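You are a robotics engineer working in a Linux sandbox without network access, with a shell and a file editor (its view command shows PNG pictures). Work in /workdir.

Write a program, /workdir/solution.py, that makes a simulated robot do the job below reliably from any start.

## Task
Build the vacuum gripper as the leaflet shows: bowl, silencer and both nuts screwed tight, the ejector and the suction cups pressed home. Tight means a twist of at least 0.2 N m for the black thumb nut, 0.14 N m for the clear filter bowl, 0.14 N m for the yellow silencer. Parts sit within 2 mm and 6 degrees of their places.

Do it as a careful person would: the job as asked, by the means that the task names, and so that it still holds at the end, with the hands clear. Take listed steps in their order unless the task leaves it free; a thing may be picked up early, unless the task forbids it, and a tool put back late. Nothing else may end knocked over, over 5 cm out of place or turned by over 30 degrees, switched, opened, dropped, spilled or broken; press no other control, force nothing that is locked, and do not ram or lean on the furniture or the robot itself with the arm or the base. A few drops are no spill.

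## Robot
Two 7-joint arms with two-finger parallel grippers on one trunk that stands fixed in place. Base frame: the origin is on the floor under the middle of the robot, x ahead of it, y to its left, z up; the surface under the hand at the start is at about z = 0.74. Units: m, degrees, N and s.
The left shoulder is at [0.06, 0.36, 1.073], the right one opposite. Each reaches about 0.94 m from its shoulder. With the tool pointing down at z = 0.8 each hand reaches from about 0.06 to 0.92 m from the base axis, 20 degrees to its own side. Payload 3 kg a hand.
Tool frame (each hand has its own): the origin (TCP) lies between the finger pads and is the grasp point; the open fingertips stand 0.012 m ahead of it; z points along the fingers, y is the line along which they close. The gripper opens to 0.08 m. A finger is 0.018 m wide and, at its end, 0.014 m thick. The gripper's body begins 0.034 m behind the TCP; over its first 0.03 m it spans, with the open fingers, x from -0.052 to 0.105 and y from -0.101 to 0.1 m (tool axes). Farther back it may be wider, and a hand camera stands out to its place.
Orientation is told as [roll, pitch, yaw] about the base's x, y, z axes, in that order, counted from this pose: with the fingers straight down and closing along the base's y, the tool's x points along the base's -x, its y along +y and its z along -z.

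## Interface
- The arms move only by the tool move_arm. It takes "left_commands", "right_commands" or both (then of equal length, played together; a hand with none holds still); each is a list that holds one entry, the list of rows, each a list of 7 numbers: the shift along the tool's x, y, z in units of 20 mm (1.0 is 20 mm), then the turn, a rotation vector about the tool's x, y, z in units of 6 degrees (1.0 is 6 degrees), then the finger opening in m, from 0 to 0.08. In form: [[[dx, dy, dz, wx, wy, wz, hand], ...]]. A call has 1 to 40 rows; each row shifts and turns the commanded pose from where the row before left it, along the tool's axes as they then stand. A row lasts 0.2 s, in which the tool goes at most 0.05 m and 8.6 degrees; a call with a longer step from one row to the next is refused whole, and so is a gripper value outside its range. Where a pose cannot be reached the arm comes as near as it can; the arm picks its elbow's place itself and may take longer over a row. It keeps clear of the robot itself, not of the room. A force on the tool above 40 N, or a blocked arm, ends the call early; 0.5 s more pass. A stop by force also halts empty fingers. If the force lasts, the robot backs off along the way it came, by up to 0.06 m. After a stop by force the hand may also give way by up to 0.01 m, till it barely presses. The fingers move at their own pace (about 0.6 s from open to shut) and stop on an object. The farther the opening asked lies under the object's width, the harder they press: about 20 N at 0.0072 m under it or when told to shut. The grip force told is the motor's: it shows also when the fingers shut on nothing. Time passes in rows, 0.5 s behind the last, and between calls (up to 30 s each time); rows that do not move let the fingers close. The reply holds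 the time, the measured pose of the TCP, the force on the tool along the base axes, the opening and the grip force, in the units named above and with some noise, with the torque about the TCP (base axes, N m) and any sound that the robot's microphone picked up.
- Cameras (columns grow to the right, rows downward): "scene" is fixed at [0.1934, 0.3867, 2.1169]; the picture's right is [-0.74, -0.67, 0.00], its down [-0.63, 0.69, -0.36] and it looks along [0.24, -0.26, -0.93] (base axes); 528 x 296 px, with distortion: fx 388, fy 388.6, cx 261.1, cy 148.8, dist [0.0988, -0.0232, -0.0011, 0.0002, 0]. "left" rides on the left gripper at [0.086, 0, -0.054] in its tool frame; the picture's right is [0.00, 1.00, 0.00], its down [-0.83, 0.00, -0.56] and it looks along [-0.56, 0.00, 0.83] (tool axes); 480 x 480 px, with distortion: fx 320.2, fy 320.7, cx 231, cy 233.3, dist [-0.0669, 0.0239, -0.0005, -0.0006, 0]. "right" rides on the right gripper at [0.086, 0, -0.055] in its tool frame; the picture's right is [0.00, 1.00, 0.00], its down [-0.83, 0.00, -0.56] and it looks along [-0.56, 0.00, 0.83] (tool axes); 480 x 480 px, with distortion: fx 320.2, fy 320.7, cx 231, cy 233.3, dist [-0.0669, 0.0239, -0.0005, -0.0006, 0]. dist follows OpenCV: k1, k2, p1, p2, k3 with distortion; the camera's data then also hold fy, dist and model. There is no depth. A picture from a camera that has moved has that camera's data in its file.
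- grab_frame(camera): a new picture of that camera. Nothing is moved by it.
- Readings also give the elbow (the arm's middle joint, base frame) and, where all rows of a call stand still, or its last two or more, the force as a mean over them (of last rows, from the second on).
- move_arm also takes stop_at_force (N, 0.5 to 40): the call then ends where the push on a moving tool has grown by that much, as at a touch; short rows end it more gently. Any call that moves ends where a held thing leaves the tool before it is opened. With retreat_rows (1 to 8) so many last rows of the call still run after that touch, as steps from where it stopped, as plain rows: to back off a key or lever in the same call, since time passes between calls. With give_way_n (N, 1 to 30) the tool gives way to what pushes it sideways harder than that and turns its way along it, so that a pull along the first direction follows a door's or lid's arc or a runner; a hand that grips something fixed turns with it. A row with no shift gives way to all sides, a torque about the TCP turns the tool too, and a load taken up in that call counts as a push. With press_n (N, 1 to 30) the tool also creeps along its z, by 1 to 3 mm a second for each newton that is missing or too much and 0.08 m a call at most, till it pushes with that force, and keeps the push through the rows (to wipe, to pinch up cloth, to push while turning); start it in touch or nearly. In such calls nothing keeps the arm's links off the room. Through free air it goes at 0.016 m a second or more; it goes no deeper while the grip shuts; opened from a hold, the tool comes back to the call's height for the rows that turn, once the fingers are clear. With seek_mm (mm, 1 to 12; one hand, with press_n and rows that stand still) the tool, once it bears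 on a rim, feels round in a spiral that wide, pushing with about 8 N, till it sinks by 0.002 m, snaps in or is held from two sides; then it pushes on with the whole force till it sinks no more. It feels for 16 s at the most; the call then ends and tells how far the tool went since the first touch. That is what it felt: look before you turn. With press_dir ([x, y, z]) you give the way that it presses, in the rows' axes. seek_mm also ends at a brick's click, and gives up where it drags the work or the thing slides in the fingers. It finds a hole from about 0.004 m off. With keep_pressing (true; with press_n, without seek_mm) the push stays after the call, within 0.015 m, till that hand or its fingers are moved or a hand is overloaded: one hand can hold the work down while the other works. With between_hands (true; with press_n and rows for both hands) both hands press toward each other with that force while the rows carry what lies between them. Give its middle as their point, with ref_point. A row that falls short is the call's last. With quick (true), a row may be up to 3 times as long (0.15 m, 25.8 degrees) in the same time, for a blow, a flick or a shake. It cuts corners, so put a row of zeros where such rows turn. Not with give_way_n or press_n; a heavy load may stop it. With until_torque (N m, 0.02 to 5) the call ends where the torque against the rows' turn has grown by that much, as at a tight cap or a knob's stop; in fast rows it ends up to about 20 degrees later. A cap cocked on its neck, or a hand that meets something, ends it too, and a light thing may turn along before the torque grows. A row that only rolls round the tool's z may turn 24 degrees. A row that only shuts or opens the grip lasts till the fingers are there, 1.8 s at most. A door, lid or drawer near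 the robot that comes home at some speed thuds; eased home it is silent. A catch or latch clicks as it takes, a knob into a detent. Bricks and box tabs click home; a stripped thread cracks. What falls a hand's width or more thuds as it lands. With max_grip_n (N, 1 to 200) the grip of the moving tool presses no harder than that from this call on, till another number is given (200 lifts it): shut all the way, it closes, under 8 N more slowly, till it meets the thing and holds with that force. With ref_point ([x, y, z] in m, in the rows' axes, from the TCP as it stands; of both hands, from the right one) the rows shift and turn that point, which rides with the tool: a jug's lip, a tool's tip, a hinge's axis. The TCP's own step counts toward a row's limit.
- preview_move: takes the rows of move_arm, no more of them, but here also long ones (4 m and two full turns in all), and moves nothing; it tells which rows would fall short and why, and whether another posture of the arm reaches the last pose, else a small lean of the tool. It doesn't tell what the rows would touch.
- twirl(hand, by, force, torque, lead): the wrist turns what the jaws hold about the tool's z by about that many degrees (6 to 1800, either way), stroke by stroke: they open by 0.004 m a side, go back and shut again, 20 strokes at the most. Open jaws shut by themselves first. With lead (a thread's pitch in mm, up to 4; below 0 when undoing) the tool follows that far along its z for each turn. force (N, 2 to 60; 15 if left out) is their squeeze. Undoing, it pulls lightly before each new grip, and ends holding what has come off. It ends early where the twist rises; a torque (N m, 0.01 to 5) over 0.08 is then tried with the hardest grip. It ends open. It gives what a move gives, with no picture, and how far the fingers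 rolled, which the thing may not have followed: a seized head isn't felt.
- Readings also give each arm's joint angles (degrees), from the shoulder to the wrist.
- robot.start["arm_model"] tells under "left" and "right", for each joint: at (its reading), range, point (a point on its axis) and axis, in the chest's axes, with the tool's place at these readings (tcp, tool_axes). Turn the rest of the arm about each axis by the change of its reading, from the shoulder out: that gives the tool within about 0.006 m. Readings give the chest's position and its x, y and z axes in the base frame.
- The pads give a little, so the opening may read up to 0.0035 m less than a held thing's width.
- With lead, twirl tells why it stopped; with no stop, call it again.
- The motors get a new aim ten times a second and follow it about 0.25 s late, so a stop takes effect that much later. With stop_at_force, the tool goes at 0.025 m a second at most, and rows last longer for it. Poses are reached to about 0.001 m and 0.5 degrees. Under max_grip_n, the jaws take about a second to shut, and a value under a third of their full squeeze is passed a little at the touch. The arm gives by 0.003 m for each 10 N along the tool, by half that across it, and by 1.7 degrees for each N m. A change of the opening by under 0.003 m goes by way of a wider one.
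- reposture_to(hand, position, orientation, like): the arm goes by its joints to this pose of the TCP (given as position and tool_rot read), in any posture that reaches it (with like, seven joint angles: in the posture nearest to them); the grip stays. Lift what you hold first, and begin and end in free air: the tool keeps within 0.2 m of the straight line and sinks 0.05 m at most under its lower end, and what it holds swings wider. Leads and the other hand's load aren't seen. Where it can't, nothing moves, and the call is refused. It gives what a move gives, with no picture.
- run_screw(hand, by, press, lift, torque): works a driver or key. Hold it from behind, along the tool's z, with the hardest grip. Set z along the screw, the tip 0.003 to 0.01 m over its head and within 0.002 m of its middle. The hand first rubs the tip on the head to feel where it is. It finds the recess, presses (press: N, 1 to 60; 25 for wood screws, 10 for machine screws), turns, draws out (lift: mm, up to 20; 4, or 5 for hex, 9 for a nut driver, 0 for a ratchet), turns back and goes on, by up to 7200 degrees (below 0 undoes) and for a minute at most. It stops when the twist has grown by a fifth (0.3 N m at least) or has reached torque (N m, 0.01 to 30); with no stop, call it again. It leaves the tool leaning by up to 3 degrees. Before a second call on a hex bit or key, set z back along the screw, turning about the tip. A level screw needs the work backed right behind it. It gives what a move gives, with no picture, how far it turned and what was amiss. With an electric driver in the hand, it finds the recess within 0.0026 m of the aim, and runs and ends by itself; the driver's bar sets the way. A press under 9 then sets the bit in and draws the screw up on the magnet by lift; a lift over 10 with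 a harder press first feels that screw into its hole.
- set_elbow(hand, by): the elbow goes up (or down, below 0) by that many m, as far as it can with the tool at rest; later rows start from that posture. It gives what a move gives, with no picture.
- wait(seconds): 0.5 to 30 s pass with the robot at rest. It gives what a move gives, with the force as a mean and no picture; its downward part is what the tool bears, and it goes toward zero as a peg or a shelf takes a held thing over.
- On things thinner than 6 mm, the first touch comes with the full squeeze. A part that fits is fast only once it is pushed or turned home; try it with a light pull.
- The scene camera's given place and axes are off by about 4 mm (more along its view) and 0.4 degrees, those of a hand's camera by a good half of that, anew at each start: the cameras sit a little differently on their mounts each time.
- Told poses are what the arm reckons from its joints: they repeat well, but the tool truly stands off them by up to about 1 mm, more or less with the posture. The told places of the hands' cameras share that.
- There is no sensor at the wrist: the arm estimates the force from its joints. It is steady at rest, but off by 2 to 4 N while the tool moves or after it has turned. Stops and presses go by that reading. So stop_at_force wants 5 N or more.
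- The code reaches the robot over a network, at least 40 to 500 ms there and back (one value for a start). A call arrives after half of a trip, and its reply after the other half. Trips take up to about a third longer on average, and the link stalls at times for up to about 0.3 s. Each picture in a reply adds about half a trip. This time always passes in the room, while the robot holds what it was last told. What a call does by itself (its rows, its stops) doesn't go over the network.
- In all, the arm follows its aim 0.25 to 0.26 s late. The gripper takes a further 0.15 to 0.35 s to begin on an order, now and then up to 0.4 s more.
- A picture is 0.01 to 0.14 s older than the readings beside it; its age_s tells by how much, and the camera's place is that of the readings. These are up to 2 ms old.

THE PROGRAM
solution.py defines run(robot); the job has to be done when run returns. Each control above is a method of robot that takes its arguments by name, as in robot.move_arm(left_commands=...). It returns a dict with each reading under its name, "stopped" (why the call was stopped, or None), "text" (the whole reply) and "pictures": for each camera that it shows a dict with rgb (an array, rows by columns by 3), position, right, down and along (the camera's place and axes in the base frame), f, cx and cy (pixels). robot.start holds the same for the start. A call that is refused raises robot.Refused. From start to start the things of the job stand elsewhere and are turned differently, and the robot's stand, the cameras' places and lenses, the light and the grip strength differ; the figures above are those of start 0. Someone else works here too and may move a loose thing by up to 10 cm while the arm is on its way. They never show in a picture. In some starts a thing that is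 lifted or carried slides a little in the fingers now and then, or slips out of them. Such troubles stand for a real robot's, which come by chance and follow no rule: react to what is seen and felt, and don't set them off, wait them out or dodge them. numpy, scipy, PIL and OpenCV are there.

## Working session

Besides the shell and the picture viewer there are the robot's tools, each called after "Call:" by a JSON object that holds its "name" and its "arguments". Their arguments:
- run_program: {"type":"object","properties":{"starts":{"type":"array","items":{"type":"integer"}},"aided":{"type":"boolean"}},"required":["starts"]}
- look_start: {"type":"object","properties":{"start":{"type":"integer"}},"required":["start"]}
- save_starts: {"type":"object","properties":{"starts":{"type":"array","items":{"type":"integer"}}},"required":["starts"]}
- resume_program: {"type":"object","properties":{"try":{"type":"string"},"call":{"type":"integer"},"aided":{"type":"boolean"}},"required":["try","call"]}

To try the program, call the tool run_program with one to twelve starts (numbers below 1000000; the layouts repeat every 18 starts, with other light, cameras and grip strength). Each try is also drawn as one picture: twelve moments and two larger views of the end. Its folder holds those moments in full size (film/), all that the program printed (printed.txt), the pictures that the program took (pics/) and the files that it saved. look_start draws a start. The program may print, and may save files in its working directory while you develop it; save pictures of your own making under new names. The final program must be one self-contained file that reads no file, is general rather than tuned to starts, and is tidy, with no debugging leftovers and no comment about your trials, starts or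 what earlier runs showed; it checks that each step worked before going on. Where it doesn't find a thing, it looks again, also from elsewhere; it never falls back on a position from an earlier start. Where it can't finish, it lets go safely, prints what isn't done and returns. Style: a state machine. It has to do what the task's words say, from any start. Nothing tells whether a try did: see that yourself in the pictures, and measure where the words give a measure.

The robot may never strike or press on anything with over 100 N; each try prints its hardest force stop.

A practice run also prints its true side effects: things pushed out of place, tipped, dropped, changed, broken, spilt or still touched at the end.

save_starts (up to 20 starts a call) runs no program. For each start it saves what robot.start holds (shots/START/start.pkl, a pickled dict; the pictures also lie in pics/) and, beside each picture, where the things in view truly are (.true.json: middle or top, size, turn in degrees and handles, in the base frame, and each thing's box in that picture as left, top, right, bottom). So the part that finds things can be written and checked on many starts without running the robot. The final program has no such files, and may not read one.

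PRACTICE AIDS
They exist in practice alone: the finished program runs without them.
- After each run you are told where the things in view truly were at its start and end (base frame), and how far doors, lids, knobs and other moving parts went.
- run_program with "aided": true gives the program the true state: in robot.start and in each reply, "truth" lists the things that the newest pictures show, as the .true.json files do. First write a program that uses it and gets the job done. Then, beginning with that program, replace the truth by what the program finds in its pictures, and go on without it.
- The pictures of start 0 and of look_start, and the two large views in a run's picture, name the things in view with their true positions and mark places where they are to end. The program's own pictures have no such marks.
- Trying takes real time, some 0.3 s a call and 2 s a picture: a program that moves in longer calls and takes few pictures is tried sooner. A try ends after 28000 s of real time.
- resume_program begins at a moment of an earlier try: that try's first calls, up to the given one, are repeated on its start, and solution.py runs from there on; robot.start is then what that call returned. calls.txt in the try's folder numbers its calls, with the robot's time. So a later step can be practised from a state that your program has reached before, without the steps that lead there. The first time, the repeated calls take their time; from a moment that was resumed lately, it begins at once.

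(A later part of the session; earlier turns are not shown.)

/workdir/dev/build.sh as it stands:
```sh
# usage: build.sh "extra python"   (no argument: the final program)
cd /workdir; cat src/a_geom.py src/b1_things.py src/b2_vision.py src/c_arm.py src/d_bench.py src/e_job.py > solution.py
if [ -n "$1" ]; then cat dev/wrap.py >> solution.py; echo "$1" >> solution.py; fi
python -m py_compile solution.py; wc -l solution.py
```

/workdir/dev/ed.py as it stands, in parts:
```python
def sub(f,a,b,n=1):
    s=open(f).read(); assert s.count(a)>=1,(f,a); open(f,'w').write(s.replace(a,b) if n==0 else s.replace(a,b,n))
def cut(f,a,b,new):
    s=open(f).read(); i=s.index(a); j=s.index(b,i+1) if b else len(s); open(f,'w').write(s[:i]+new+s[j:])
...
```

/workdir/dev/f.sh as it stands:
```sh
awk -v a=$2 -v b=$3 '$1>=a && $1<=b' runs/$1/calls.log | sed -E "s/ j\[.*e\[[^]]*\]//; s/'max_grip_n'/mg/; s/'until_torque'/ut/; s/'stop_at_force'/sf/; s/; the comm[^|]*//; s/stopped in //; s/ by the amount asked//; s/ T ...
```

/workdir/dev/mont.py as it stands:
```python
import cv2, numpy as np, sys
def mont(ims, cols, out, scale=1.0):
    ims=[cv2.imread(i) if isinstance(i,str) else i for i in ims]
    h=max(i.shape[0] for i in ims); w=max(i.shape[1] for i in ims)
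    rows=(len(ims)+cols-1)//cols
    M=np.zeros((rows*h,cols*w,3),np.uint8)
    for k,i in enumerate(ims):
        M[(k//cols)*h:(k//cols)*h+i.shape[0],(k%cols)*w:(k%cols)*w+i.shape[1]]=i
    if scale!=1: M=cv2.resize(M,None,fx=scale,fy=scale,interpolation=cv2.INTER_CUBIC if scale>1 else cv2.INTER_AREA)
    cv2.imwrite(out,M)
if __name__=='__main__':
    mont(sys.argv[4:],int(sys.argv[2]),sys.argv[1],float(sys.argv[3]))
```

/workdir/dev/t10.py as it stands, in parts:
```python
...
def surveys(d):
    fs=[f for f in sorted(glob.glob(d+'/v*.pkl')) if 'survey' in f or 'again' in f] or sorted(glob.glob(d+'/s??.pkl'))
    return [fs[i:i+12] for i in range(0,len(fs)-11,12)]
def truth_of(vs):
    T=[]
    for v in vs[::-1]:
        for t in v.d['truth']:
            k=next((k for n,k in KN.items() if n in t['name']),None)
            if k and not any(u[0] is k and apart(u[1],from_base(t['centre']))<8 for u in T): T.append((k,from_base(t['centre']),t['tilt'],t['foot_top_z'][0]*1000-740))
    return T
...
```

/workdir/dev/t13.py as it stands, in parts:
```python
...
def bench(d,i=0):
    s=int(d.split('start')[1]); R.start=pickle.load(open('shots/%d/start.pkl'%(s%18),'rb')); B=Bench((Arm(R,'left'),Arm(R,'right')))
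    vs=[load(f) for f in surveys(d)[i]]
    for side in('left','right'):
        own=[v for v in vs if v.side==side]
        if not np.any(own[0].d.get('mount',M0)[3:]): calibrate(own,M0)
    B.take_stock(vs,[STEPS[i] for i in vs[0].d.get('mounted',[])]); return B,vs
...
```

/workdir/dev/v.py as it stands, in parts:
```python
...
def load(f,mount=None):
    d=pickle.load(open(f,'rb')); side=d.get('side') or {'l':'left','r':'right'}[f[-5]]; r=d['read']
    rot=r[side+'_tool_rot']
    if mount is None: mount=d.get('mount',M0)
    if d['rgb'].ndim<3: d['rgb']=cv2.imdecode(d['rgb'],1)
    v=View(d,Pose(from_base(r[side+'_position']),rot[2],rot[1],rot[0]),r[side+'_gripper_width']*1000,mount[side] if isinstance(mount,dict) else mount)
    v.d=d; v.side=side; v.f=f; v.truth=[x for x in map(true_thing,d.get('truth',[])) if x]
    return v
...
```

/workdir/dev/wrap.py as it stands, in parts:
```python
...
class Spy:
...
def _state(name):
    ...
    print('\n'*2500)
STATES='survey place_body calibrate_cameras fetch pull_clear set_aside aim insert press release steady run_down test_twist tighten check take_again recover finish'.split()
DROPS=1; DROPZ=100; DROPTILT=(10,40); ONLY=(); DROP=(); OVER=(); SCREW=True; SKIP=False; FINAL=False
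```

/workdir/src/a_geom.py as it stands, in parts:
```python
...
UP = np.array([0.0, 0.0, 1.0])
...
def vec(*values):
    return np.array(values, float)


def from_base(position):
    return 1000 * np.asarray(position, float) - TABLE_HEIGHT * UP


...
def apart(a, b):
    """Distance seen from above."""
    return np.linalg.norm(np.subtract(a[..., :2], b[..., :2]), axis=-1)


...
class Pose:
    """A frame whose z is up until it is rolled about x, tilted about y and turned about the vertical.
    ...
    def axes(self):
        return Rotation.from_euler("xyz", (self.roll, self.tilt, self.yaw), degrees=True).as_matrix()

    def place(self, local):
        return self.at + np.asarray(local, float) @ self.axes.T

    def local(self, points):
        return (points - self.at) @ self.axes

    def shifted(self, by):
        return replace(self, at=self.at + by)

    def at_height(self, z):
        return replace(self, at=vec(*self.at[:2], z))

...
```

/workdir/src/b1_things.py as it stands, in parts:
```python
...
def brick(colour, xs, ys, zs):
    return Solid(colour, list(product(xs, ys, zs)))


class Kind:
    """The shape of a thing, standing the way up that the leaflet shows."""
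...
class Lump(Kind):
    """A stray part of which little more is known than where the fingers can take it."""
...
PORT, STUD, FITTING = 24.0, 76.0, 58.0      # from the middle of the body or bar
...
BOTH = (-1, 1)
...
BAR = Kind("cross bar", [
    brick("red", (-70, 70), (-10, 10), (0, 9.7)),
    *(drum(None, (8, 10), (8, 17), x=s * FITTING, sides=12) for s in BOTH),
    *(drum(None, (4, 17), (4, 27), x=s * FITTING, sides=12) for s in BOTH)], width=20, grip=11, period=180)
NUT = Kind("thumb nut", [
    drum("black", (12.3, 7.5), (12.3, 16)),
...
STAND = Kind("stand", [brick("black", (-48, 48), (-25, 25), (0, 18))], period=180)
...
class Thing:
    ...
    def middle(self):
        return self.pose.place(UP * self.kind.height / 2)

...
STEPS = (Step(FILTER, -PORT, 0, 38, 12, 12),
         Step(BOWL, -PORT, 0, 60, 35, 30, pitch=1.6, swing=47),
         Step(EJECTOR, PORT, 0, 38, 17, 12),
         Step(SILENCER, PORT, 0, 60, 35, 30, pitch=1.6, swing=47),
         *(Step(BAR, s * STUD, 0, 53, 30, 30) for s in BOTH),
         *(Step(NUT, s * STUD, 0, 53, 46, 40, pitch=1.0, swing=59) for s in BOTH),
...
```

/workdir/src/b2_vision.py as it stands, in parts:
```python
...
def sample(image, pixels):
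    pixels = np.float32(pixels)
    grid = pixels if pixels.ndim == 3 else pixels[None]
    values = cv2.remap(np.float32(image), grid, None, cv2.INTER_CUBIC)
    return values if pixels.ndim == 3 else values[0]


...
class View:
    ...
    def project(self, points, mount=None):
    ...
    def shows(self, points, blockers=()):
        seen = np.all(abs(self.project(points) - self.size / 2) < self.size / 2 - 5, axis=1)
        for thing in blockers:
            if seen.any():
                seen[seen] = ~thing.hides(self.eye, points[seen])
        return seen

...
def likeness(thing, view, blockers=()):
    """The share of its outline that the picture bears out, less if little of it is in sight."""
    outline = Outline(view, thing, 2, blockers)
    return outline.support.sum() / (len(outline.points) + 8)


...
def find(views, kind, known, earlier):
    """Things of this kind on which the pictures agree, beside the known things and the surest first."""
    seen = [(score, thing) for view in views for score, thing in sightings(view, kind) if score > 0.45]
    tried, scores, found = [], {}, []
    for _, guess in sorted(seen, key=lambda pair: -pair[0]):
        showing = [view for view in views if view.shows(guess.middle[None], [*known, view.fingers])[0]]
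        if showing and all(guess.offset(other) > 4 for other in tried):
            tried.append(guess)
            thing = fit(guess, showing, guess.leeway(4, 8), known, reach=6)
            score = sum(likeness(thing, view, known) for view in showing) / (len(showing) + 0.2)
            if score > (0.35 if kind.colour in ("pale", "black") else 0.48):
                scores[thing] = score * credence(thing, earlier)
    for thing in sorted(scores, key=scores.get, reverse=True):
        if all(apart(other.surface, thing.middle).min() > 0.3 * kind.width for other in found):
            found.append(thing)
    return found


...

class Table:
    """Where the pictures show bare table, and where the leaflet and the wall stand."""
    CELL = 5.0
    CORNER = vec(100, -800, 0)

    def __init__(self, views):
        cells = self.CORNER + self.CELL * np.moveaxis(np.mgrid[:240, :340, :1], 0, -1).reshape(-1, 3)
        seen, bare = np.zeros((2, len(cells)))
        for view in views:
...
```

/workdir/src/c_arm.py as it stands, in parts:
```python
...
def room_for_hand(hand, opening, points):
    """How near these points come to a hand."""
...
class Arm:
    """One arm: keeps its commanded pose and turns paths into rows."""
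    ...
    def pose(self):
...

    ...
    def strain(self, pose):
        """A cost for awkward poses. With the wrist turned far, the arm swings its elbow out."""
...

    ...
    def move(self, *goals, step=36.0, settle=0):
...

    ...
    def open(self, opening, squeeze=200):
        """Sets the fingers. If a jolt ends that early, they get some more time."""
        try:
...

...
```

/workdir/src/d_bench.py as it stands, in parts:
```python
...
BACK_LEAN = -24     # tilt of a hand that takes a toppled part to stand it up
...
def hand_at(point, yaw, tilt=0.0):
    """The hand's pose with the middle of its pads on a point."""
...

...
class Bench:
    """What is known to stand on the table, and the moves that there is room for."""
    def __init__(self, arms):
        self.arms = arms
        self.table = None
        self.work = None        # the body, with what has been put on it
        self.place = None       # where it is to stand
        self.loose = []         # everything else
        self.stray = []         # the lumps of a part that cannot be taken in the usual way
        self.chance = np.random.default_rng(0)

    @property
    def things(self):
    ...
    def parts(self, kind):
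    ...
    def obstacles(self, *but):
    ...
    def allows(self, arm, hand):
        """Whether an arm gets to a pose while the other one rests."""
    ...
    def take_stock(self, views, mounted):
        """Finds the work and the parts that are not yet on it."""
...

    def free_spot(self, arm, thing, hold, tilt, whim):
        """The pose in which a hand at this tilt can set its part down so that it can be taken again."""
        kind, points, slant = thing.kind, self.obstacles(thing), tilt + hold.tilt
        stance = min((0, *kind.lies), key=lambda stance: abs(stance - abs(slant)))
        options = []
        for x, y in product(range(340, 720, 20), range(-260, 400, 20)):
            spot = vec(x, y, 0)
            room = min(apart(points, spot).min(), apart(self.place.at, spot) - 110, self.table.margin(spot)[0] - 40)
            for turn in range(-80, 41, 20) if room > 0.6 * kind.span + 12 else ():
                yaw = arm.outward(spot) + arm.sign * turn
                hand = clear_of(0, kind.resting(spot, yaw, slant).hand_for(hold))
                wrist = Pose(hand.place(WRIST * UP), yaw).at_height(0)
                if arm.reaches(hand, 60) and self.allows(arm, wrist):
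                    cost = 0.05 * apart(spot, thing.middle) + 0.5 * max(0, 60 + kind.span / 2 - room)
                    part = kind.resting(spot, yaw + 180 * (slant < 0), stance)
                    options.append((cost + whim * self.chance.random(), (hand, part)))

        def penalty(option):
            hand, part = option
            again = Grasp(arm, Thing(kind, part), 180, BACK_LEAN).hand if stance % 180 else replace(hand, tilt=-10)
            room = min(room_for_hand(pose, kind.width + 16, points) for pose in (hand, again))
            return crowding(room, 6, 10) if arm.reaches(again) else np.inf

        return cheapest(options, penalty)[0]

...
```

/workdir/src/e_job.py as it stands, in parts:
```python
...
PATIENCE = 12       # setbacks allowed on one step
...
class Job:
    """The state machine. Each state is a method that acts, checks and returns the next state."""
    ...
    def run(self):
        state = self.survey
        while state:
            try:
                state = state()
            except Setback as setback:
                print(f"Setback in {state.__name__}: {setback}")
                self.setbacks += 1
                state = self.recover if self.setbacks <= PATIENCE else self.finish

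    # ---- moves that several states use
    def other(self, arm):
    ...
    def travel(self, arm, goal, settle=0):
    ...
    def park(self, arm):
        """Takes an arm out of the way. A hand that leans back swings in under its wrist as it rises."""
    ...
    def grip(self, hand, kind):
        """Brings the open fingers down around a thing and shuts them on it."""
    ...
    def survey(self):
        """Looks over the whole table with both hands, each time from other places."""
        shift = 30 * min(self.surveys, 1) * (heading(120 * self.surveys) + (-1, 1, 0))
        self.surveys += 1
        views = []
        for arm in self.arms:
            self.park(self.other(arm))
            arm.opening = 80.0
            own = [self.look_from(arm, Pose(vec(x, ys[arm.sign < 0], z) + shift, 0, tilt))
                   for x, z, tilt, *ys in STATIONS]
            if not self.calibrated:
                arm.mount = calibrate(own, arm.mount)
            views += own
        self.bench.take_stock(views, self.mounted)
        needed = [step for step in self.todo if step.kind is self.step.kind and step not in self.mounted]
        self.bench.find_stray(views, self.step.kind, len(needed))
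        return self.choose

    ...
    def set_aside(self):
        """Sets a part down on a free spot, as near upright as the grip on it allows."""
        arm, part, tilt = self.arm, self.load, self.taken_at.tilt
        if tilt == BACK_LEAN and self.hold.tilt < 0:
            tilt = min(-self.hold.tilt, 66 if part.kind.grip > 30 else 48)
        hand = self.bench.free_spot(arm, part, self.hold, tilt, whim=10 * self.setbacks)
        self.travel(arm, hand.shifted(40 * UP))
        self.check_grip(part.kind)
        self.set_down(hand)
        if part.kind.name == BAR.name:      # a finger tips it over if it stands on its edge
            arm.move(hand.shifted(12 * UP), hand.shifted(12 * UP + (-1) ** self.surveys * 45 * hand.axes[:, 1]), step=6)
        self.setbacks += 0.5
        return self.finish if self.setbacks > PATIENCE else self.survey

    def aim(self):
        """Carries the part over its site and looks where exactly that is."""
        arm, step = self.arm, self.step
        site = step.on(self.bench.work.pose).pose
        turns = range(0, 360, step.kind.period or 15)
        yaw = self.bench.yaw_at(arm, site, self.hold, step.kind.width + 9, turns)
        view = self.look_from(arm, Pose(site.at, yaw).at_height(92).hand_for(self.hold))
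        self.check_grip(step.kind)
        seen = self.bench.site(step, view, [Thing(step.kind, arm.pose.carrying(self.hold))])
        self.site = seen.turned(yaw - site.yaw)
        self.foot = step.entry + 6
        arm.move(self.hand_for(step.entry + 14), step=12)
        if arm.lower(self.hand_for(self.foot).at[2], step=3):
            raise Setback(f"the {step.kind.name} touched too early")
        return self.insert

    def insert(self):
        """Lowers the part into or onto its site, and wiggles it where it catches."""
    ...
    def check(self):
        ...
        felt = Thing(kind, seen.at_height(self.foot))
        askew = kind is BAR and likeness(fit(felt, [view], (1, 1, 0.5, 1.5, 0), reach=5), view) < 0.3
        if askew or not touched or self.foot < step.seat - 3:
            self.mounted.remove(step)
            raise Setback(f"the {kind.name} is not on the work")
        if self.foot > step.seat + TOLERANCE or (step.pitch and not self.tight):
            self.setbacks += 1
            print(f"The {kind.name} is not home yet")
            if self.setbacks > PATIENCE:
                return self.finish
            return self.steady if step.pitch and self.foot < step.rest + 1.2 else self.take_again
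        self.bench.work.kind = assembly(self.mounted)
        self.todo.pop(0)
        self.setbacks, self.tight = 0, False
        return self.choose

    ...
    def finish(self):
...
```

```bash
cd /workdir; sh dev/f.sh 038_start118 346 356; sh dev/f.sh 038_start118 382 392
```

```text
347 790.9 fetch move l n19 {sf: 8} at[478.5 385.6 29.1] rot[0.4, -0.1, -58.1] F[0.2, -1.5, 2.1] w28.7 g0 | part-tcp[ 6.5 5.4 -19.1] foot 0 yaw -148 tilt 90 body[424. 72.] 87
348 792.3 fetch move l n3 {sf: 8} at[478.6 385.6 24. ] rot[0.3, -0.1, -58.1] F[0.2, 0.2, 0.2] w28.7 g0 | part-tcp[ 6.4 5.4 -14. ] foot 0 yaw -148 tilt 90 body[424. 72.] 87
349 793.8 fetch move l n1 {mg: 30} at[478.5 385.6 24.2] rot[0.3, -0.1, -58.1] F[-0.8, 0.1, -0.2] w9.8 g20 | part-tcp[ 6.5 5.4 -14.2] foot 0 yaw 32 tilt 90 body[424. 72.] 87
350 798.5 set_aside move l n16 at[480.4 360.2 53.6] rot[0.0, -0.1, -20.1] F[-1.2, 1.6, -1.9] w9.8 g20 | part-tcp[ 1.6 7.8 -14.6] foot 29 yaw -101 tilt 90 body[424. 72.] 87
351 801.3 set_aside move l n9 {sf: 8} at[481.1 360. 24. ] rot[0.0, -0.1, -20.1] F[0.1, 0.0, 1.2] w9.8 g20 row 9 (left hand): the force on the tool changed by as much as was asked| part-tcp[ 0.9 8. -14. ] foot 0 yaw -114 tilt 90 bo
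352 802.8 set_aside move l n1 {mg: 200} at[481.1 360. 23.9] rot[0.0, -0.1, -20.1] F[0.0, 0.5, 1.3] w28.0 g0 | part-tcp[ 0.9 8. -13.9] foot 0 yaw -110 tilt 90 body[424. 72.] 87
353 804.5 set_aside move l n4 at[480.2 360.2 63.6] rot[0.0, -0.2, -20.1] F[-0.3, -0.1, -0.6] w28.0 g0 | part-tcp[ 1.8 7.8 -53.6] foot 0 yaw -110 tilt 90 body[424. 72.] 87
354 808.4 set_aside move l n15 at[496. 402.1 26.2] rot[0.0, -0.1, -20.1] F[-1.0, -0.9, -0.4] w28.0 g0 | part-tcp[ -2. -0.1 -16.2] foot 0 yaw -109 tilt 90 body[424. 72.] 87
355 812.5 survey move l n16 at[387.1 475.9 277.9] rot[0.0, 11.7, -0.3] F[-1.3, -0.3, -0.1] w79.4 g0 | part-tcp[ 106.9 -73.9 -267.9] foot 0 yaw -109 tilt 90 body[424. 72.] 87
383 875.9 fetch move l n20 {sf: 8} at[458.7 404.5 25.5] rot[-0.1, 0.2, -18.9] F[0.3, 0.1, 0.1] w27.3 g0 | part-tcp[ 35.3 -2.5 -15.5] foot 0 yaw -109 tilt 90 body[424. 72.] 87
384 877.4 fetch move l n3 {sf: 8} at[459. 404.6 20.7] rot[-0.1, 0.2, -18.9] F[-0.9, -0.1, -1.2] w27.3 g0 | part-tcp[ 35. -2.6 -10.7] foot 0 yaw -109 tilt 90 body[424. 72.] 87
385 878.9 fetch move l n1 {mg: 30} at[459. 404.6 20.8] rot[-0.1, 0.1, -18.9] F[-0.5, 0.0, -0.6] w9.8 g20 | part-tcp[ 35. -3.6 -10.8] foot 0 yaw -109 tilt 90 body[424. 72.] 87
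386 884.1 set_aside move l n19 at[440.4 380.3 53.8] rot[0.1, 0.0, -76.8] F[0.1, -1.6, -2.0] w9.8 g20 | part-tcp[ 15.6 -32.3 -10.8] foot 33 yaw -115 tilt 90 body[424. 72.] 87
387 887.1 set_aside move l n9 {sf: 8} at[440.8 380.2 20.7] rot[0.1, 0.0, -76.7] F[-0.9, -0.3, 0.7] w9.8 g20 row 9 (left hand): the force on the tool changed by as much as was asked| part-tcp[ 16.2 -32.2 -10.7] foot 0 yaw -164 tilt
388 888.6 set_aside move l n1 {mg: 200} at[440.8 380.3 20.7] rot[0.1, 0.0, -76.7] F[-1.0, -0.4, 0.7] w27.6 g0 | part-tcp[ 16.2 -32.3 -10.7] foot 0 yaw -167 tilt 90 body[424. 72.] 87
389 890.3 set_aside move l n4 at[440.6 380.3 60.4] rot[0.1, 0.0, -76.8] F[-0.4, -0.3, -0.1] w27.6 g0 | part-tcp[ 16.4 -32.3 -50.4] foot 0 yaw -167 tilt 90 body[424. 72.] 87
390 894.0 set_aside move l n14 at[396.6 369.4 26.4] rot[0.1, 0.0, -76.7] F[-0.2, -0.5, 2.9] w27.6 g0 | part-tcp[ 33.4 -27.4 -16.4] foot 0 yaw -147 tilt 90 body[424. 72.] 87
391 898.9 survey move l n20 at[387.3 424.3 278.1] rot[0.2, 12.0, 0.4] F[-2.6, 1.9, 0.8] w80.1 g0 | part-tcp[ 42.7 -82.3 -268.1] foot 0 yaw -146 tilt 90 body[424. 72.] 87
```

```bash
cd /workdir; python - <<'E'
import pickle,cv2,sys
sys.path.insert(0,'dev')
from mont import mont
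ims=[]
for n in ('0275','0313','0346','0382','0419','0457'):
    d=pickle.load(open(f'runs/038_start118/v{n}_fetch.pkl','rb'))
    ims.append(cv2.imdecode(d['rgb'],1)[...,::-1].copy())
    print(n,[ (t['name'],t['centre'],t['yaw'],t['tilt'],t.get('size')) for t in d['truth'] if 'bar' in t['name']])
mont(ims,3,'view/m.png',0.9)
E
```

```text
0275 [('red cross bar', [0.613, 0.409, 0.753], 25.0, 0, [0.02, 0.14, 0.027]), ('red cross bar', [0.422, 0.406, 0.75], -93.0, 90, [0.02, 0.14, 0.027])]
0313 [('red cross bar', [0.613, 0.409, 0.753], 25.0, 0, [0.02, 0.14, 0.027]), ('red cross bar', [0.485, 0.391, 0.75], -148.0, 90, [0.02, 0.14, 0.027])]
0346 [('red cross bar', [0.613, 0.409, 0.753], 25.0, 0, [0.02, 0.14, 0.027]), ('red cross bar', [0.485, 0.391, 0.75], -148.0, 90, [0.02, 0.14, 0.027])]
0382 [('red cross bar', [0.613, 0.409, 0.753], 25.0, 0, [0.02, 0.14, 0.027]), ('red cross bar', [0.494, 0.402, 0.75], -109.0, 90, [0.02, 0.14, 0.027])]
0419 [('red cross bar', [0.613, 0.409, 0.753], 25.0, 0, [0.02, 0.14, 0.027]), ('red cross bar', [0.43, 0.342, 0.75], -146.0, 90, [0.02, 0.14, 0.027])]
0457 [('red cross bar', [0.613, 0.409, 0.753], 25.0, 0, [0.02, 0.14, 0.027]), ('red cross bar', [0.471, 0.362, 0.75], -158.0, 90, [0.02, 0.14, 0.027])]
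```

View /workdir/view/m.png

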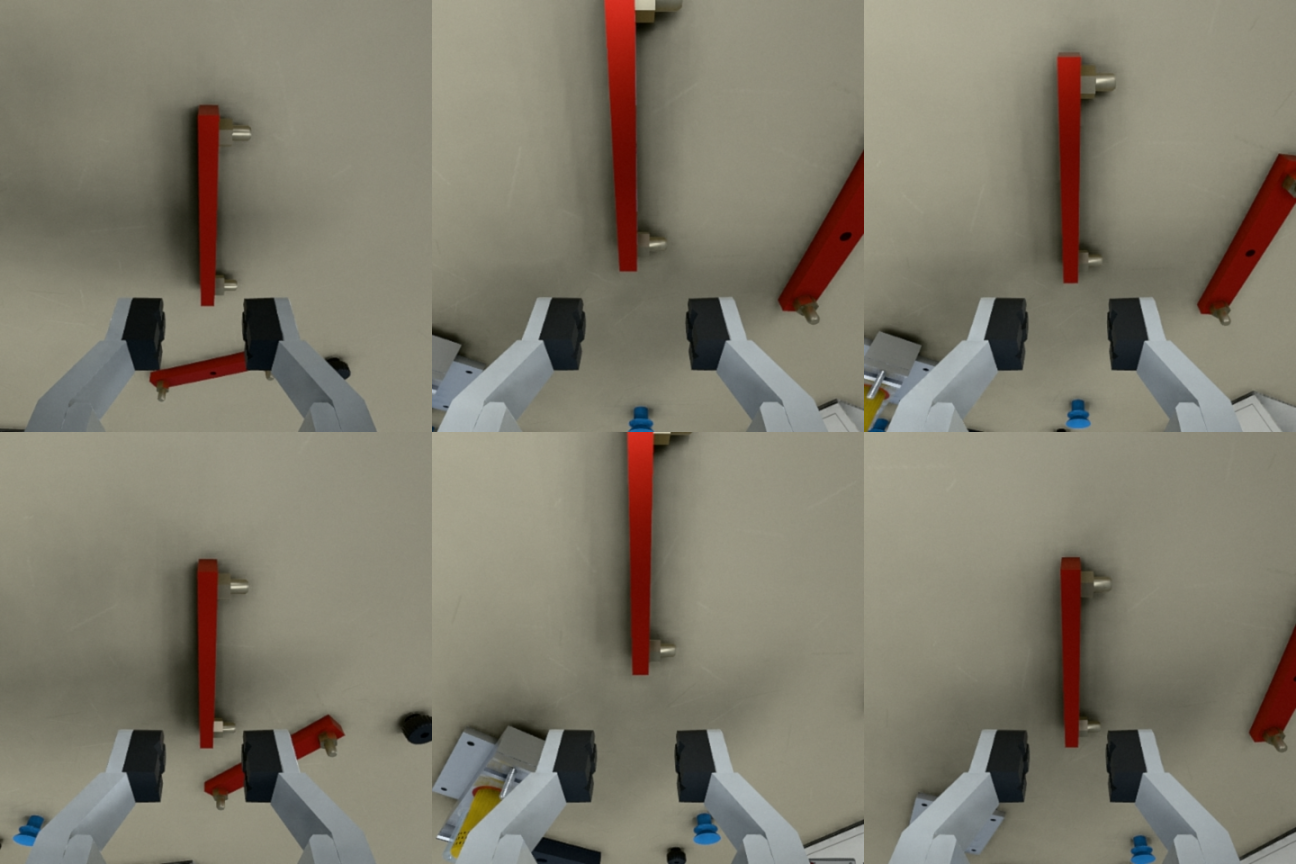

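```bash
cd /workdir; cat dev/tt_head.py; sed -n 276,286p runs/038_start118/calls.txt | cut -c1-150
cat > dev/tip1.py <<'E'

np.set_printoptions(suppress=True, precision=1, linewidth=250)
def run(robot):
    robot.start['pictures']={s:{'position':robot.start[s+'_position']} for s in ('left','right')}
    arm=Arm(robot,'left')
    def bar():
        o=robot.grab_frame(camera='left')
        t=min((t for t in o['truth'] if 'bar' in t['name']),key=lambda t:apart(from_base(t['centre']),arm.at))
        print('   bar',arm.pose.local(from_base(t['centre'])),t['yaw'],t['tilt'],'hand',arm.at,round(arm.pose.yaw),arm.width,flush=True)
        return t
    t=bar()
    hand=Pose(arm.at,arm.pose.yaw)
    arm.move(hand.at_height(60))
    hand=Pose(from_base(t['centre']),hand.yaw).at_height(60).shifted(-8.5*0*hand.axes[:,1])
    hand=Pose(arm.at,hand.yaw)
    arm.open(27.6)
    arm.move(hand.at_height(27),step=6)
    for side in (1,-1):
        for d,z in ((8,27),(11,28.5),(14,30),(17,31),(20,31.5),(26,31.5)):
            arm.move(hand.at_height(z).shifted(side*d*hand.axes[:,1]),step=3); print(side,d,z); t=bar()
        hand=hand.shifted(side*17*hand.axes[:,1])
        arm.move(hand.at_height(31.5),step=3)
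E
cat src/a_geom.py src/b1_things.py src/b2_vision.py src/c_arm.py dev/tip1.py > solution.py
```

```text
def run(robot):
    robot.start['pictures']={s:{'position':[0,0,0]} for s in('left','right')}
    arms=Arm(robot,'left'),Arm(robot,'right')
    arm=min(arms,key=lambda a:abs(a.pose.tilt)); holder=arms[arm is arms[0]]
    print(arm.side,arm.pose,arm.width,holder.pose,holder.width)
    mid=Pose(arm.at,wrap(holder.pose.yaw+180,arm.pose.yaw)); W=24.5 if arm.at[2]<60 else 26; SW=59 if W<25 else 47
    name='nut' if W<25 else 'bowl' if arm.at[2]<70 else 'silencer'
    def truth():
        T=robot.grab_frame(camera=arm.side)['truth']
        n=min((t for t in T if name in t['name']),key=lambda t:apart(from_base(t['centre']),arm.at)); b=[t for t in T if 'body' in t['name']][0]
        return 'part-body %.1f body %.1f %s foot %s'%(wrap(n['yaw']-b['yaw']),b['yaw'],from_base(b['centre']).round(1),n['foot_top_z'])
276 633.8 s move_arm
277 635.2 s move_arm
278 636.7 s move_arm
279 641.3 s move_arm
280 644.0 s move_arm
281 645.5 s move_arm
282 647.0 s move_arm
283 648.6 s move_arm
284 652.3 s move_arm
285 656.5 s move_arm
286 656.9 s grab_frame
```

Call:
{"name": "resume_program", "arguments": {"try": "038_start118", "call": 283, "aided": true}}

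```text
start 118: the program ran to its end; ended at 679 s after 30 calls; force stops 0; side effects: none; picture: runs/039_start118/film.png
truly, at the start (base frame, m): silver gripper body middle [0.628, 0.233, 0.766], turned 172.0 degrees; red cross bar middle [0.613, 0.409, 0.753], turned 25.0 degrees; red cross bar middle [0.418, 0.38, 0.753], turned 111.0 degrees; white filter element middle [0.576, 0.132, 0.764], turned -91.0 degrees; black thumb nut middle [0.681, 0.031, 0.748], turned -92.0 degrees; black thumb nut middle [0.606, 0.535, 0.748], turned -18.0 degrees; blue suction cup middle [0.452, -0.076, 0.752], turned -160.0 degrees; blue suction cup middle [0.65, 0.125, 0.752], turned 55.0 degrees; blue suction cup middle [0.722, -0.223, 0.752], turned 69.0 degrees; blue suction cup middle [0.606, -0.202, 0.752], turned 121.0 degrees; red ejector cartridge middle [0.58, -0.12, 0.764], turned 80.0 degrees; clear filter bowl middle [0.654, -0.32, 0.758], turned 67.0 degrees; yellow silencer middle [0.695, -0.141, 0.763], turned 63.0 degrees; black cartridge stand middle [0.555, -0.06, 0.749], turned -90.0 degrees; leaflet middle [0.913, 0.046, 0.873], turned -91.0 degrees
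truly, at the end (base frame, m): silver gripper body middle [0.424, 0.072, 0.766], turned 87.0 degrees; red cross bar middle [0.613, 0.409, 0.753], turned 25.0 degrees; red cross bar middle [0.462, 0.372, 0.75], turned -127.0 degrees; white filter element middle [0.423, 0.048, 0.776], turned -110.0 degrees; black thumb nut middle [0.681, 0.031, 0.748], turned -92.0 degrees; black thumb nut middle [0.606, 0.535, 0.748], turned -18.0 degrees; blue suction cup middle [0.452, -0.076, 0.752], turned -160.0 degrees; blue suction cup middle [0.722, -0.223, 0.752], turned 69.0 degrees; blue suction cup middle [0.606, -0.202, 0.752], turned 121.0 degrees; clear filter bowl middle [0.423, 0.048, 0.788], turned 100.0 degrees; yellow silencer middle [0.425, 0.096, 0.793], turned 107.0 degrees
   bar [ 24.    7.7 -50.8] -127.0 90 hand [439.3 379.6  60.8] -37 27.599999999999998
1 8 27
   bar [ 23.7  -0.1 -17.3] -127.0 90 hand [444.1 385.4  27.3] -37 27.599999999999998
1 11 28.5
   bar [ 23.5  -1.6 -18.8] -128.0 92 hand [446.2 388.4  28.8] -37 27.599999999999998
1 14 30
   bar [ 23.6  -2.8 -21.2] -128.0 100 hand [447.8 390.5  30.2] -37 27.599999999999998
1 17 31
   bar [ 23.6  -5.2 -23.7] -128.0 110 hand [450.3 393.4  31.7] -37 27.599999999999998
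1 20 31.5
   bar [ 24.   -4.7 -23.7] -130.0 110 hand [451.6 395.2  31.7] -37 27.599999999999998
1 26 31.5
   bar [ 24.2  -5.5 -23.9] -133.0 110 hand [455.  400.   31.9] -37 27.599999999999998
-1 8 27
   bar [ 24.2   8.3 -17.8] -133.0 90 hand [444.7 386.   27.7] -37 27.599999999999998
-1 11 28.5
   bar [ 24.1  10.8 -19.3] -133.0 90 hand [443.2 384.   29.2] -37 27.599999999999998
-1 14 30
   bar [ 24.3  13.3 -20.3] 46.0 90 hand [441.5 382.1  30.2] -37 27.599999999999998
-1 17 31
   bar [ 23.3  14.8 -21.3] 49.0 90 hand [439.4 379.3  31.2] -37 27.599999999999998
-1 20 31.5
   bar [ 24.   15.3 -22.2] -130.0 90 hand [437.6 377.3  32.1] -37 27.599999999999998
-1 26 31.5
   bar [ 22.3  16.4 -22. ] 53.0 90 hand [434.3 372.4  31.9] -37 27.599999999999998
```

```bash
cd /workdir; cat dev/t19.py; cat dev/base2.py | head -50; cat dev/ed.py
```

```text
# offline: the survey that begins at or after a call -> strays and grasps.  args: run_start:call
exec(open('dev/t13.py').read().split("if __name__=='__main__'")[0])
def at_call(arg):
    d,n=arg.split(':'); d=glob.glob('runs/%s_start%s'%tuple(d.split('_')))[0]; S=surveys(d)
    i=next(i for i,fs in enumerate(S) if int(os.path.basename(fs[0])[1:5])>=int(n))
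    B0,_=bench(d,0); s=int(d.split('start')[1]); B=Bench(B0.arms); B.table=B0.table
    vs=[load(f) for f in S[i]]; mounted=[STEPS[k] for k in vs[0].d['mounted']]; B.take_stock(vs,mounted); B.place=B.work.pose
    return B,vs,mounted
if __name__=='__main__':
  ims=[]
  for arg in sys.argv[1:]:
    B,vs,mounted=at_call(arg); k=vs[0].d['step']; kind=STEPS[k].kind; need=sum(s.kind is kind for s in STEPS[k:])
    T=[(c,t) for kk,c,t,f in truth_of(vs) if kk is kind]
    print(arg,kind.name,'true',[(B.work.pose.local(c).round(),t) for c,t in T],'found',[(B.work.pose.local(p.middle).round(),p.pose.tilt,bool(B.first_to_take([p]))) for p in B.parts(kind)])
    awkward=[t for t in B.parts(kind) if not B.first_to_take([t])]; known=[t for t in (Thing(SHADE,B.work.pose),*B.things,B.table.leaflet) if t not in awkward]
    for c in clouds(vs,kind.colour,known):
        if len(c)<8 or B.table.margin(c.mean(0))[0]<=0: continue
        L=list(lumps(c,kind,B.obstacles(*awkward))); pts=B.obstacles(*awkward)
        best=max(((room_for_hand(g.hand,g.thing.kind.width+16,pts),g.thing.kind.width,g.tilt) for _,g in B.grasps(L)),default=None)
        print('    cloud',len(c),B.work.pose.local(c.mean(0)).round(),'r%.0f'%apart(c,c.mean(0)).max(),len(L),best)
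    B.find_stray(vs,kind,need); print("    stray",len(B.stray),[t.kind.name for t in B.first_to_take(B.stray or B.parts(kind))][:2],[(int(t.kind.width),int(t.kind.grip)) for t in B.stray][:3])
    c=min((c for c,t in T if all(np.linalg.norm(c-s.on(B.work.pose).middle)>9 for s in mounted)),key=lambda c:apart(c,B.work.middle),default=B.work.middle)
    v=min((v for v in vs if v.shows(c[None],[v.fingers])[0]),key=lambda v:apart(v.eye,c)); p=v.project(c)
    im=cv2.getRectSubPix(cv2.resize(v.d['rgb'][...,::-1],None,fx=2,fy=2,interpolation=cv2.INTER_CUBIC),(360,360),tuple(float(x) for x in p*2)); cv2.putText(im,arg,(3,14),0,0.5,(0,0,255)); ims.append(im)
  mont(ims,4,'view/a.png')
class B2(Bot):
    def __init__(s,robot):
        super().__init__(robot)
        s.cmd={h:s.pose(h) for h in('left','right')}
    def go(s,h,p1,R1=None,w=None,step=0.04,hold=0,**k):
        p,R=s.cmd[h]; R1=R if R1 is None else R1; p1=np.array(p1,float)
        if w is not None: s.open[h]=w
        rows=s.rows(p,R,p1,R1,s.open[h],step)+[[0,0,0,0,0,0,s.open[h]]]*hold
        s.send(h,rows,**k)
        s.cmd[h]=s.pose(h) if s.last['stopped'] or 'press_n' in k or 'give_way_n' in k else (p1,R1)
    def dz(s,h,d,**k): s.go(h,s.cmd[h][0]+[0,0,d],**k)
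    def toz(s,h,z,**k): s.go(h,[*s.cmd[h][0][:2],z],**k)
    def things(s,name,cam='left'):
        r=s.r.grab_frame(camera=cam)
        return [t for t in r['truth'] if any(n in t['name'] for n in name.split())]
    def show(s,name,cam='left'):
        for t in s.things(name,cam): print('      TRUE',t['name'],t['centre'],t['yaw'],t['tilt'],t['foot_top_z'],{k:v for k,v in t.items() if k not in('name','centre','size','yaw','tilt','foot_top_z','box')})
    def twirl(s,h,**k):
        s.last=s.r.twirl(hand=h,**k); s.cmd[h]=s.pose(h); s.open[h]=s.last[h+'_gripper_width']; s.say(h,'twirl %s'%k)
    def pick(s,h,xy,z,yaw,w,f=20):
        s.go(h,[*xy,0.87],rpy2R([0,0,yaw]),w=w); s.toz(h,z,step=0.02,hold=2); s.grip(h,0,max_grip_n=f); s.say(h,'grip'); s.toz(h,0.87,step=0.02); s.say(h,'lift')
def onbody(t,x,y=0):
    a=np.radians(t['yaw']); return np.array(t['centre'][:2])+[x*np.cos(a)-y*np.sin(a),x*np.sin(a)+y*np.cos(a)]
def mk(b,h,names):
    def st(tag):
        l=b.last; p=np.array(l[h+'_position'])
        tr=[]
        for n in names.split():
            c=[t for t in l['truth'] if n in t['name']]
            if c:
                t=min(c,key=lambda t:np.linalg.norm(p-t['centre'])); tr.append('%s %s y%d t%d'%(n,t['centre'],t['yaw'],t['tilt']))
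        print(tag,l['t'],(p*1000).round(1),l[h+'_tool_rot'],'F',l[h+'_ft_force'],'T',l[h+'_torque'],l[h+'_gripper_width'],l[h+'_gripper_force'],'|',*tr,(l['stopped'] or '')[:90],{k:v for k,v in l.items() if not k.startswith(('left','right','chest','stopped')) and k not in('t','text','pictures','truth')} or '')
    def roll(deg,per=20,hold=0,dz=0,**k):
        n=int(np.ceil(abs(deg)/per)); w=b.open[h]
        b.send(h,[[0,0,dz/n/0.02,0,0,deg/n/6,w]]*n+[[0]*6+[w]]*hold,**k); st('roll %d %s'%(deg,k or ''))
        p,R=b.cmd[h]; b.cmd[h]=b.pose(h) if b.last['stopped'] or 'press_n' in k else (p+R[:,2]*dz,R@Rot.from_euler('z',deg,degrees=True).as_matrix())
    return st,roll
def sub(f,a,b,n=1):
    s=open(f).read(); assert s.count(a)>=1,(f,a); open(f,'w').write(s.replace(a,b) if n==0 else s.replace(a,b,n))
def cut(f,a,b,new):
    s=open(f).read(); i=s.index(a); j=s.index(b,i+1) if b else len(s); open(f,'w').write(s[:i]+new+s[j:])
G='/workdir/src/a_geom.py'; A='/workdir/src/c_arm.py'; J='/workdir/src/e_job.py'; B='/workdir/src/d_bench.py'; T='/workdir/src/b1_things.py'; V='/workdir/src/b2_vision.py'; W='/workdir/dev/wrap.py'
```

```bash
cd /workdir; cat dev/t13.py | head -40; cat > dev/t23.py <<'E'
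exec(open('dev/t13.py').read().split("if __name__=='__main__'")[0])
EDGED = Kind(BAR.name, [brick("red", (-70, 70), (-4.85, 4.85), (0, 20))], period=180)
d=glob.glob('runs/038_start118')[0]; S=surveys(d); B0,_=bench(d,0)
for fs in S[:14]:
    B=Bench(B0.arms); B.table=B0.table
    vs=[load(f) for f in fs]; mounted=[STEPS[k] for k in vs[0].d['mounted']]; B.take_stock(vs,mounted)
    def sc(t):
        sh=[v for v in vs if v.shows(t.middle[None],[B.work,v.fingers])[0]]
        return round(sum(likeness(t,v,[B.work]) for v in sh)/(len(sh)+.2),2)
    print(os.path.basename(fs[0]),[(c,t) for k,c,t,f in truth_of(vs) if k is BAR])
    print('    flat',[(t.middle.round(1),sc(t)) for t in B.parts(BAR)])
    for t in find(vs,EDGED,[B.work],[]):
        def contrast(side):
            pts=t.pose.place([[(s*FITTING+x,side*y,10) for x in range(-12,13)] for s in BOTH for y in range(12,22,2)])
            return sum(abs(np.diff(sample(v.shades[...,0],v.project(pts)))).sum() for v in vs if v.shows(pts.reshape(-1,3),[v.fingers]).all())
        print('    edge',t.middle.round(1),round(t.pose.yaw),sc(t),[int(contrast(s)) for s in BOTH])
E
python dev/t23.py
```

```text
# offline: first survey -> work place and its slack
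exec(open('dev/t10.py').read().split("if __name__")[0])
class R: pass
def bench(d,i=0):
    s=int(d.split('start')[1]); R.start=pickle.load(open('shots/%d/start.pkl'%(s%18),'rb')); B=Bench((Arm(R,'left'),Arm(R,'right')))
    vs=[load(f) for f in surveys(d)[i]]
    for side in('left','right'):
        own=[v for v in vs if v.side==side]
        if not np.any(own[0].d.get('mount',M0)[3:]): calibrate(own,M0)
    B.take_stock(vs,[STEPS[i] for i in vs[0].d.get('mounted',[])]); return B,vs
def plan_pic(B):
    im=np.uint8(np.clip(B.table.margins*3,0,120)+100*(B.table.margins>0))[...,None].repeat(3,2)
    for p in ((B.obstacles()-Table.CORNER)/5).astype(int):
        if 0<=p[0]<240 and 0<=p[1]<340: im[p[0],p[1]]=(0,0,200)
    return cv2.resize(im[::-1,::-1],None,fx=2,fy=2,interpolation=0)
if __name__=='__main__':
  ims=[]
  for d in sys.argv[1:]:
    B,vs=bench(d); edge=100+5*np.flatnonzero(B.table.margins[:,168]>0)[0]
    try: t0=time.process_time(); X=B.choose_place(); P=B.place; o='%s %d gap %.0f move %s %.1fs'%(P.at[:2],P.yaw,min(g for g in B.gaps(P).values() if g>=10),[t.kind.name for t in X],time.process_time()-t0)
    except Setback as e: o='NO PLACE'
    try: g=B.grasp([B.work]); o+=' grasp %s room %.0f'%(g.arm.side,room_for_hand(g.hand,56,B.obstacles(B.work)))
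    except Setback: o+=' NO GRASP'
    print(d[-3:],int(d.split('start')[1])%18,'n',len(B.loose),'edge',edge,o,flush=True); ims.append(plan_pic(B))
  mont(ims[:2],2,'view/a.png')
v0004_survey.pkl [(array([613., 409.,  13.]), 0), (array([418., 380.,  13.]), 0)]
    flat [(array([419.4, 379.4,  16.7]), np.float64(0.82)), (array([613.9, 409.3,  16.8]), np.float64(0.82))]
    edge [610.7 407.6  12.1] -65 0.55 [533, 1392]
v0249_survey.pkl [(array([613., 409.,  13.]), 0), (array([422., 406.,  10.]), 90)]
    flat [(array([612.9, 410.1,  13. ]), np.float64(0.82))]
    edge [421.8 398.3   9.7] 2 0.82 [774, 2734]
    edge [439.5 398.8   9.8] 2 0.66 [480, 558]
    edge [609.4 407.9   9.2] -65 0.56 [1008, 1890]
    edge [609.2 407.9   9.4] -65 0.56 [999, 1901]
v0286_survey.pkl [(array([613., 409.,  13.]), 0), (array([485., 391.,  10.]), 90)]
    flat [(array([613.1, 409.8,  12.9]), np.float64(0.83)), (array([482.8, 391.4,  10.2]), np.float64(0.55))]
    edge [477.9 388.    8.4] -58 0.8 [961, 3439]
    edge [608.5 408.3   9.9] -65 0.51 [734, 1576]
v0318_survey.pkl [(array([613., 409.,  13.]), 0), (array([485., 391.,  10.]), 90)]
    flat [(array([612.8, 409.7,  13.6]), np.float64(0.8))]
    edge [477.3 387.5   9.7] -58 0.82 [588, 4308]
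    edge [609.6 408.3   8.3] -65 0.54 [954, 1288]
v0356_survey.pkl [(array([613., 409.,  13.]), 0), (array([494., 402.,  10.]), 90)]
    flat [(array([613., 410.,  13.]), np.float64(0.84))]
    edge [491.  394.7   9.7] -19 0.85 [1014, 4270]
    edge [524.7 382.8   9.5] -19 0.57 [307, 317]
    edge [609.3 408.    9.2] -64 0.56 [967, 1874]
    edge [609.4 407.9   9.2] -65 0.55 [971, 1860]
v0392_survey.pkl [(array([613., 409.,  13.]), 0), (array([430., 342.,  10.]), 90)]
    flat [(array([612.9, 409.9,  12.9]), np.float64(0.82))]
    edge [422.1 338.3   9.9] -57 0.85 [547, 4672]
    edge [608.4 408.3   9.8] -65 0.51 [739, 1544]
v0429_survey.pkl [(array([613., 409.,  13.]), 0), (array([471., 362.,  10.]), 90)]
    flat [(array([612.9, 409.8,  13.2]), np.float64(0.82))]
    edge [461.9 359.5  10.5] -68 0.78 [480, 4578]
    edge [609.8 408.2   8.1] -65 0.57 [913, 1338]
    edge [609.9 408.    8.1] -65 0.56 [917, 1323]
v0467_survey.pkl [(array([613., 409.,  13.]), 0), (array([498., 377.,  10.]), 90)]
    flat [(array([612.8, 409.9,  13.3]), np.float64(0.82))]
    edge [503.1 370.8  10. ] 43 0.85 [1051, 4385]
    edge [609.4 407.6   9.5] -65 0.55 [930, 1771]
v0503_survey.pkl [(array([613., 409.,  13.]), 0), (array([442., 368.,  10.]), 90)]
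    flat [(array([613. , 409.9,  12.9]), np.float64(0.83))]
    edge [436.2 376.1  10.1] 36 0.72 [3495, 322]
    edge [608.6 407.9   9.8] -64 0.5 [768, 1521]
v0541_survey.pkl [(array([613., 409.,  13.]), 0), (array([457., 339.,  10.]), 90)]
    flat [(array([612.8, 409.8,  13.2]), np.float64(0.83))]
    edge [452.5 347.1   9.3] 24 0.82 [1950, 331]
    edge [471.3 355.3   9.3] 23 0.64 [513, 184]
    edge [609.6 408.1   8.1] -65 0.55 [905, 1416]
v0580_survey.pkl [(array([613., 409.,  13.]), 0), (array([516., 387.,  10.]), 90)]
    flat [(array([613. , 409.9,  13.1]), np.float64(0.83)), (array([513.3, 386.7,  10.4]), np.float64(0.51))]
    edge [509.8 382.1   8.5] -46 0.82 [1068, 3618]
    edge [525.4 366.4   8.3] -46 0.62 [623, 594]
    edge [609.5 407.8   9.3] -65 0.56 [965, 1903]
    edge [609.5 407.9   9.4] -65 0.56 [956, 1912]
v0611_survey.pkl [(array([613., 409.,  13.]), 0), (array([516., 387.,  10.]), 90)]
    flat [(array([612.9, 409.7,  13.3]), np.float64(0.83)), (array([512.9, 385.1,  12.7]), np.float64(0.55))]
    edge [509.3 381.7   9.4] -46 0.85 [1050, 2629]
    edge [608.5 407.8  10.2] -64 0.52 [768, 1660]
    edge [608.3 408.2  10.1] -65 0.51 [780, 1678]
v0665_survey.pkl [(array([422.,  -4.,  43.]), 0), (array([516., 387.,  10.]), 90)]
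    flat [(array([514.3, 385.1,  11.2]), np.float64(0.51))]
    edge [509.7 382.    8.9] -45 0.84 [1003, 4043]
v0698_survey.pkl [(array([422.,  -4.,  43.]), 0), (array([516., 387.,  10.]), 90)]
    flat [(array([513.2, 387. ,  10.5]), np.float64(0.51))]
    edge [509.8 382.2   8.5] -46 0.82 [1078, 3750]
    edge [525.9 365.8   8.6] -46 0.61 [607, 563]
```

```bash
cd /workdir; cp -r src dev/src_old2; python - <<'E'
exec(open('dev/ed.py').read())
sub(T,'''NUT = Kind("thumb nut", [''','''BAR_ON_EDGE = Kind(BAR.name, [brick("red", (-70, 70), (-4.85, 4.85), (0, 20))], period=180)
NUT = Kind("thumb nut", [''')
sub(V,'''(0.35 if kind.colour in ("pale", "black") else 0.48)''','''(0.35 if kind.colour in ("pale", "black") else 0.62 if kind.period else 0.48)''')
sub(V,'''class Table:''','''def fitting_side(bar, views):
    """The way along its own y in which the fittings of a bar on its edge point."""
    def contrast(side):
        lines = bar.pose.place([[(end * FITTING + x, side * y, 10) for x in range(-12, 13)]
                                for end in BOTH for y in range(12, 22, 2)])
        return sum(abs(np.diff(sample(view.shades[..., 0], view.project(lines)))).sum()
                   for view in views if view.shows(lines.reshape(-1, 3), [view.fingers]).all())

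    return max(BOTH, key=contrast)


class Table:''')
sub(B,'''        self.chance = np''','''        self.rolls = []         # the ways to roll a bar off its edge, each an arm and its poses
        self.chance = np''')
sub(B,'''        self.stray = []
        if kind.colour == "pale" or len(self.parts(kind)) - len(awkward) >= count:
            return
''','''        self.stray, self.rolls = [], []
        if kind.colour == "pale" or len(self.parts(kind)) - len(awkward) >= count:
            return
        for bar in find(views, BAR_ON_EDGE, self.things, [])[:1] if kind is BAR else ():
            self.rolls = list(self.ways_to_roll(bar, fitting_side(bar, views)))
''')
sub(B,'''    def free_spot(''','''    def ways_to_roll(self, bar, side):
        """The ways to take a bar that stands on its edge by a fitting, and to turn it till it tips onto its back."""
        points = self.obstacles()
        for arm, end in product(self.arms, BOTH):
            edge = Pose(bar.pose.place((end * FITTING, -5 * side, 0)), bar.pose.yaw - 90 * side).at_height(0)
            hands = [hand_at(replace(edge, tilt=roll).place((-24, 0, 13)), edge.yaw, BACK_LEAN + roll)
                     for roll in range(0, 71, 10)]
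            if all(self.allows(arm, hand) and room_for_hand(hand, 30, points) > 1 for hand in hands):
                yield arm, hands

    def free_spot(''')
sub(J,'''        while state:
            try:
                state = state()
            except Setback as setback:
                print(f"Setback in {state.__name__}: {setback}")
                self.setbacks += 1
                state = self.recover if self.setbacks <= PATIENCE else self.finish
''','''        while state:
            try:
                state = state() if self.setbacks <= PATIENCE else self.finish()
            except Setback as setback:
                print(f"Setback in {state.__name__}: {setback}")
                self.setbacks += 1
                state = self.recover
''')
cut(J,'''        if part.kind.name == BAR.name:      # a finger''','''    def aim(self)''','''        self.setbacks += 0.5
        return self.survey

    def lay_flat(self):
        """Rolls a bar that stands on its edge onto its back."""
        arm, (first, *others) = min(self.bench.rolls, key=lambda roll: roll[0].strain(roll[1][0]))
        self.park(self.arms[-1])
        self.arm, arm.opening = arm, 30.0
        self.travel(arm, first.shifted(40 * UP))
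        self.grip(first, FITTING_END)
        arm.move(*others, step=3)
        arm.open(30)
        arm.move(arm.aim.shifted(40 * UP), step=12)
        self.setbacks += 0.5
        return self.survey

''')
sub(J,'''            if self.setbacks > PATIENCE:
                return self.finish
''','')
sub(J,'''len(needed))
        return self.choose''','''len(needed))
        return self.lay_flat if self.bench.rolls else self.choose''')
sub(T,'''NUT = Kind("thumb nut", [''','''FITTING_END = Lump(BAR, width=8, grip=10, floor=0)
NUT = Kind("thumb nut", [''')
sub(W,"pull_clear set_aside aim","pull_clear set_aside lay_flat aim")
E
cat > dev/t24.py <<'E'
exec(open('dev/t13.py').read().split("if __name__=='__main__'")[0])
out=[]
for d in sys.argv[1:]:
    try: B,vs=bench(d,0)
    except Exception as e: continue
    def sc(t):
        K=[B.work,*B.parts(STAND),B.table.leaflet]
        sh=[v for v in vs if v.shows(t.middle[None],[*K,v.fingers])[0]]
        return float(round(sum(likeness(t,v,K) for v in sh)/(len(sh)+.2),2))
    print(d[5:],[sc(t) for t in B.parts(BAR)],end='; ',flush=True)
E
sh dev/build.sh x=1; nproc; ls -d runs/03[0-8]_* | xargs -n 12 -P 4 python dev/t24.py
```

```text
1701 solution.py
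2
037_start86 [0.83, 0.79]; 038_start93 [0.83, 0.73]; 032_start108 [0.85, 0.84]; 037_start90 [0.85, 0.84]; 032_start112 [0.83, 0.75]; 037_start93 [0.83, 0.77]; 032_start114 [0.85, 0.73]; 038_start117 [0.83, 0.78]; 032_start115 [0.84, 0.82]; 038_start118 [0.82, 0.82]; 037_start114 [0.85, 0.73]; 038_start119 [0.86, 0.83]; 037_start115 [0.84, 0.83]; 038_start120 [0.83, 0.82]; 037_start83 [0.82, 0.79]; 038_start121 [0.81, 0.79]; 038_start122 [0.82, 0.77]; 038_start123 [0.85, 0.82]; 038_start124 [0.85, 0.83]; 038_start90 [0.85, 0.84]; 
```

```bash
cd /workdir; python - <<'E'
exec(open('dev/ed.py').read())
sub(V,"0.62 if kind.period","0.6 if kind.period")
sub(J,'''        self.park(self.arms[-1])
        self.arm, arm.opening = arm, 30.0
''','''        self.arm, arm.opening = arm, 30.0
        self.park(self.other(arm))
''')
import pickle
L=pickle.load(open('runs/038_start118/v0286_survey.pkl','rb')); R=pickle.load(open('runs/038_start118/v0300_survey.pkl','rb'))
open('dev/res_bar.py','w').write('''
def run(robot):
    global SPY
    robot.start['pictures']={s:{'position':robot.start[s+'_position']} for s in ('left','right')}
    for n in STATES: _state(n)
    SPY=Spy(robot); job=SPY.job=Job(SPY)
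    job.arms[0].mount=vec(*%r); job.arms[1].mount=vec(*%r)
    job.mounted=list(STEPS[:4]); job.todo=list(STEPS[4:6]); job.placed=job.calibrated=True; job.bench.place=Pose(vec(424,72,0),87)
    job.run()
'''%(L['mount'].tolist(),R['mount'].tolist()))
E
sh dev/build.sh "$(cat dev/res_bar.py)"
```

```text
1709 solution.py
```

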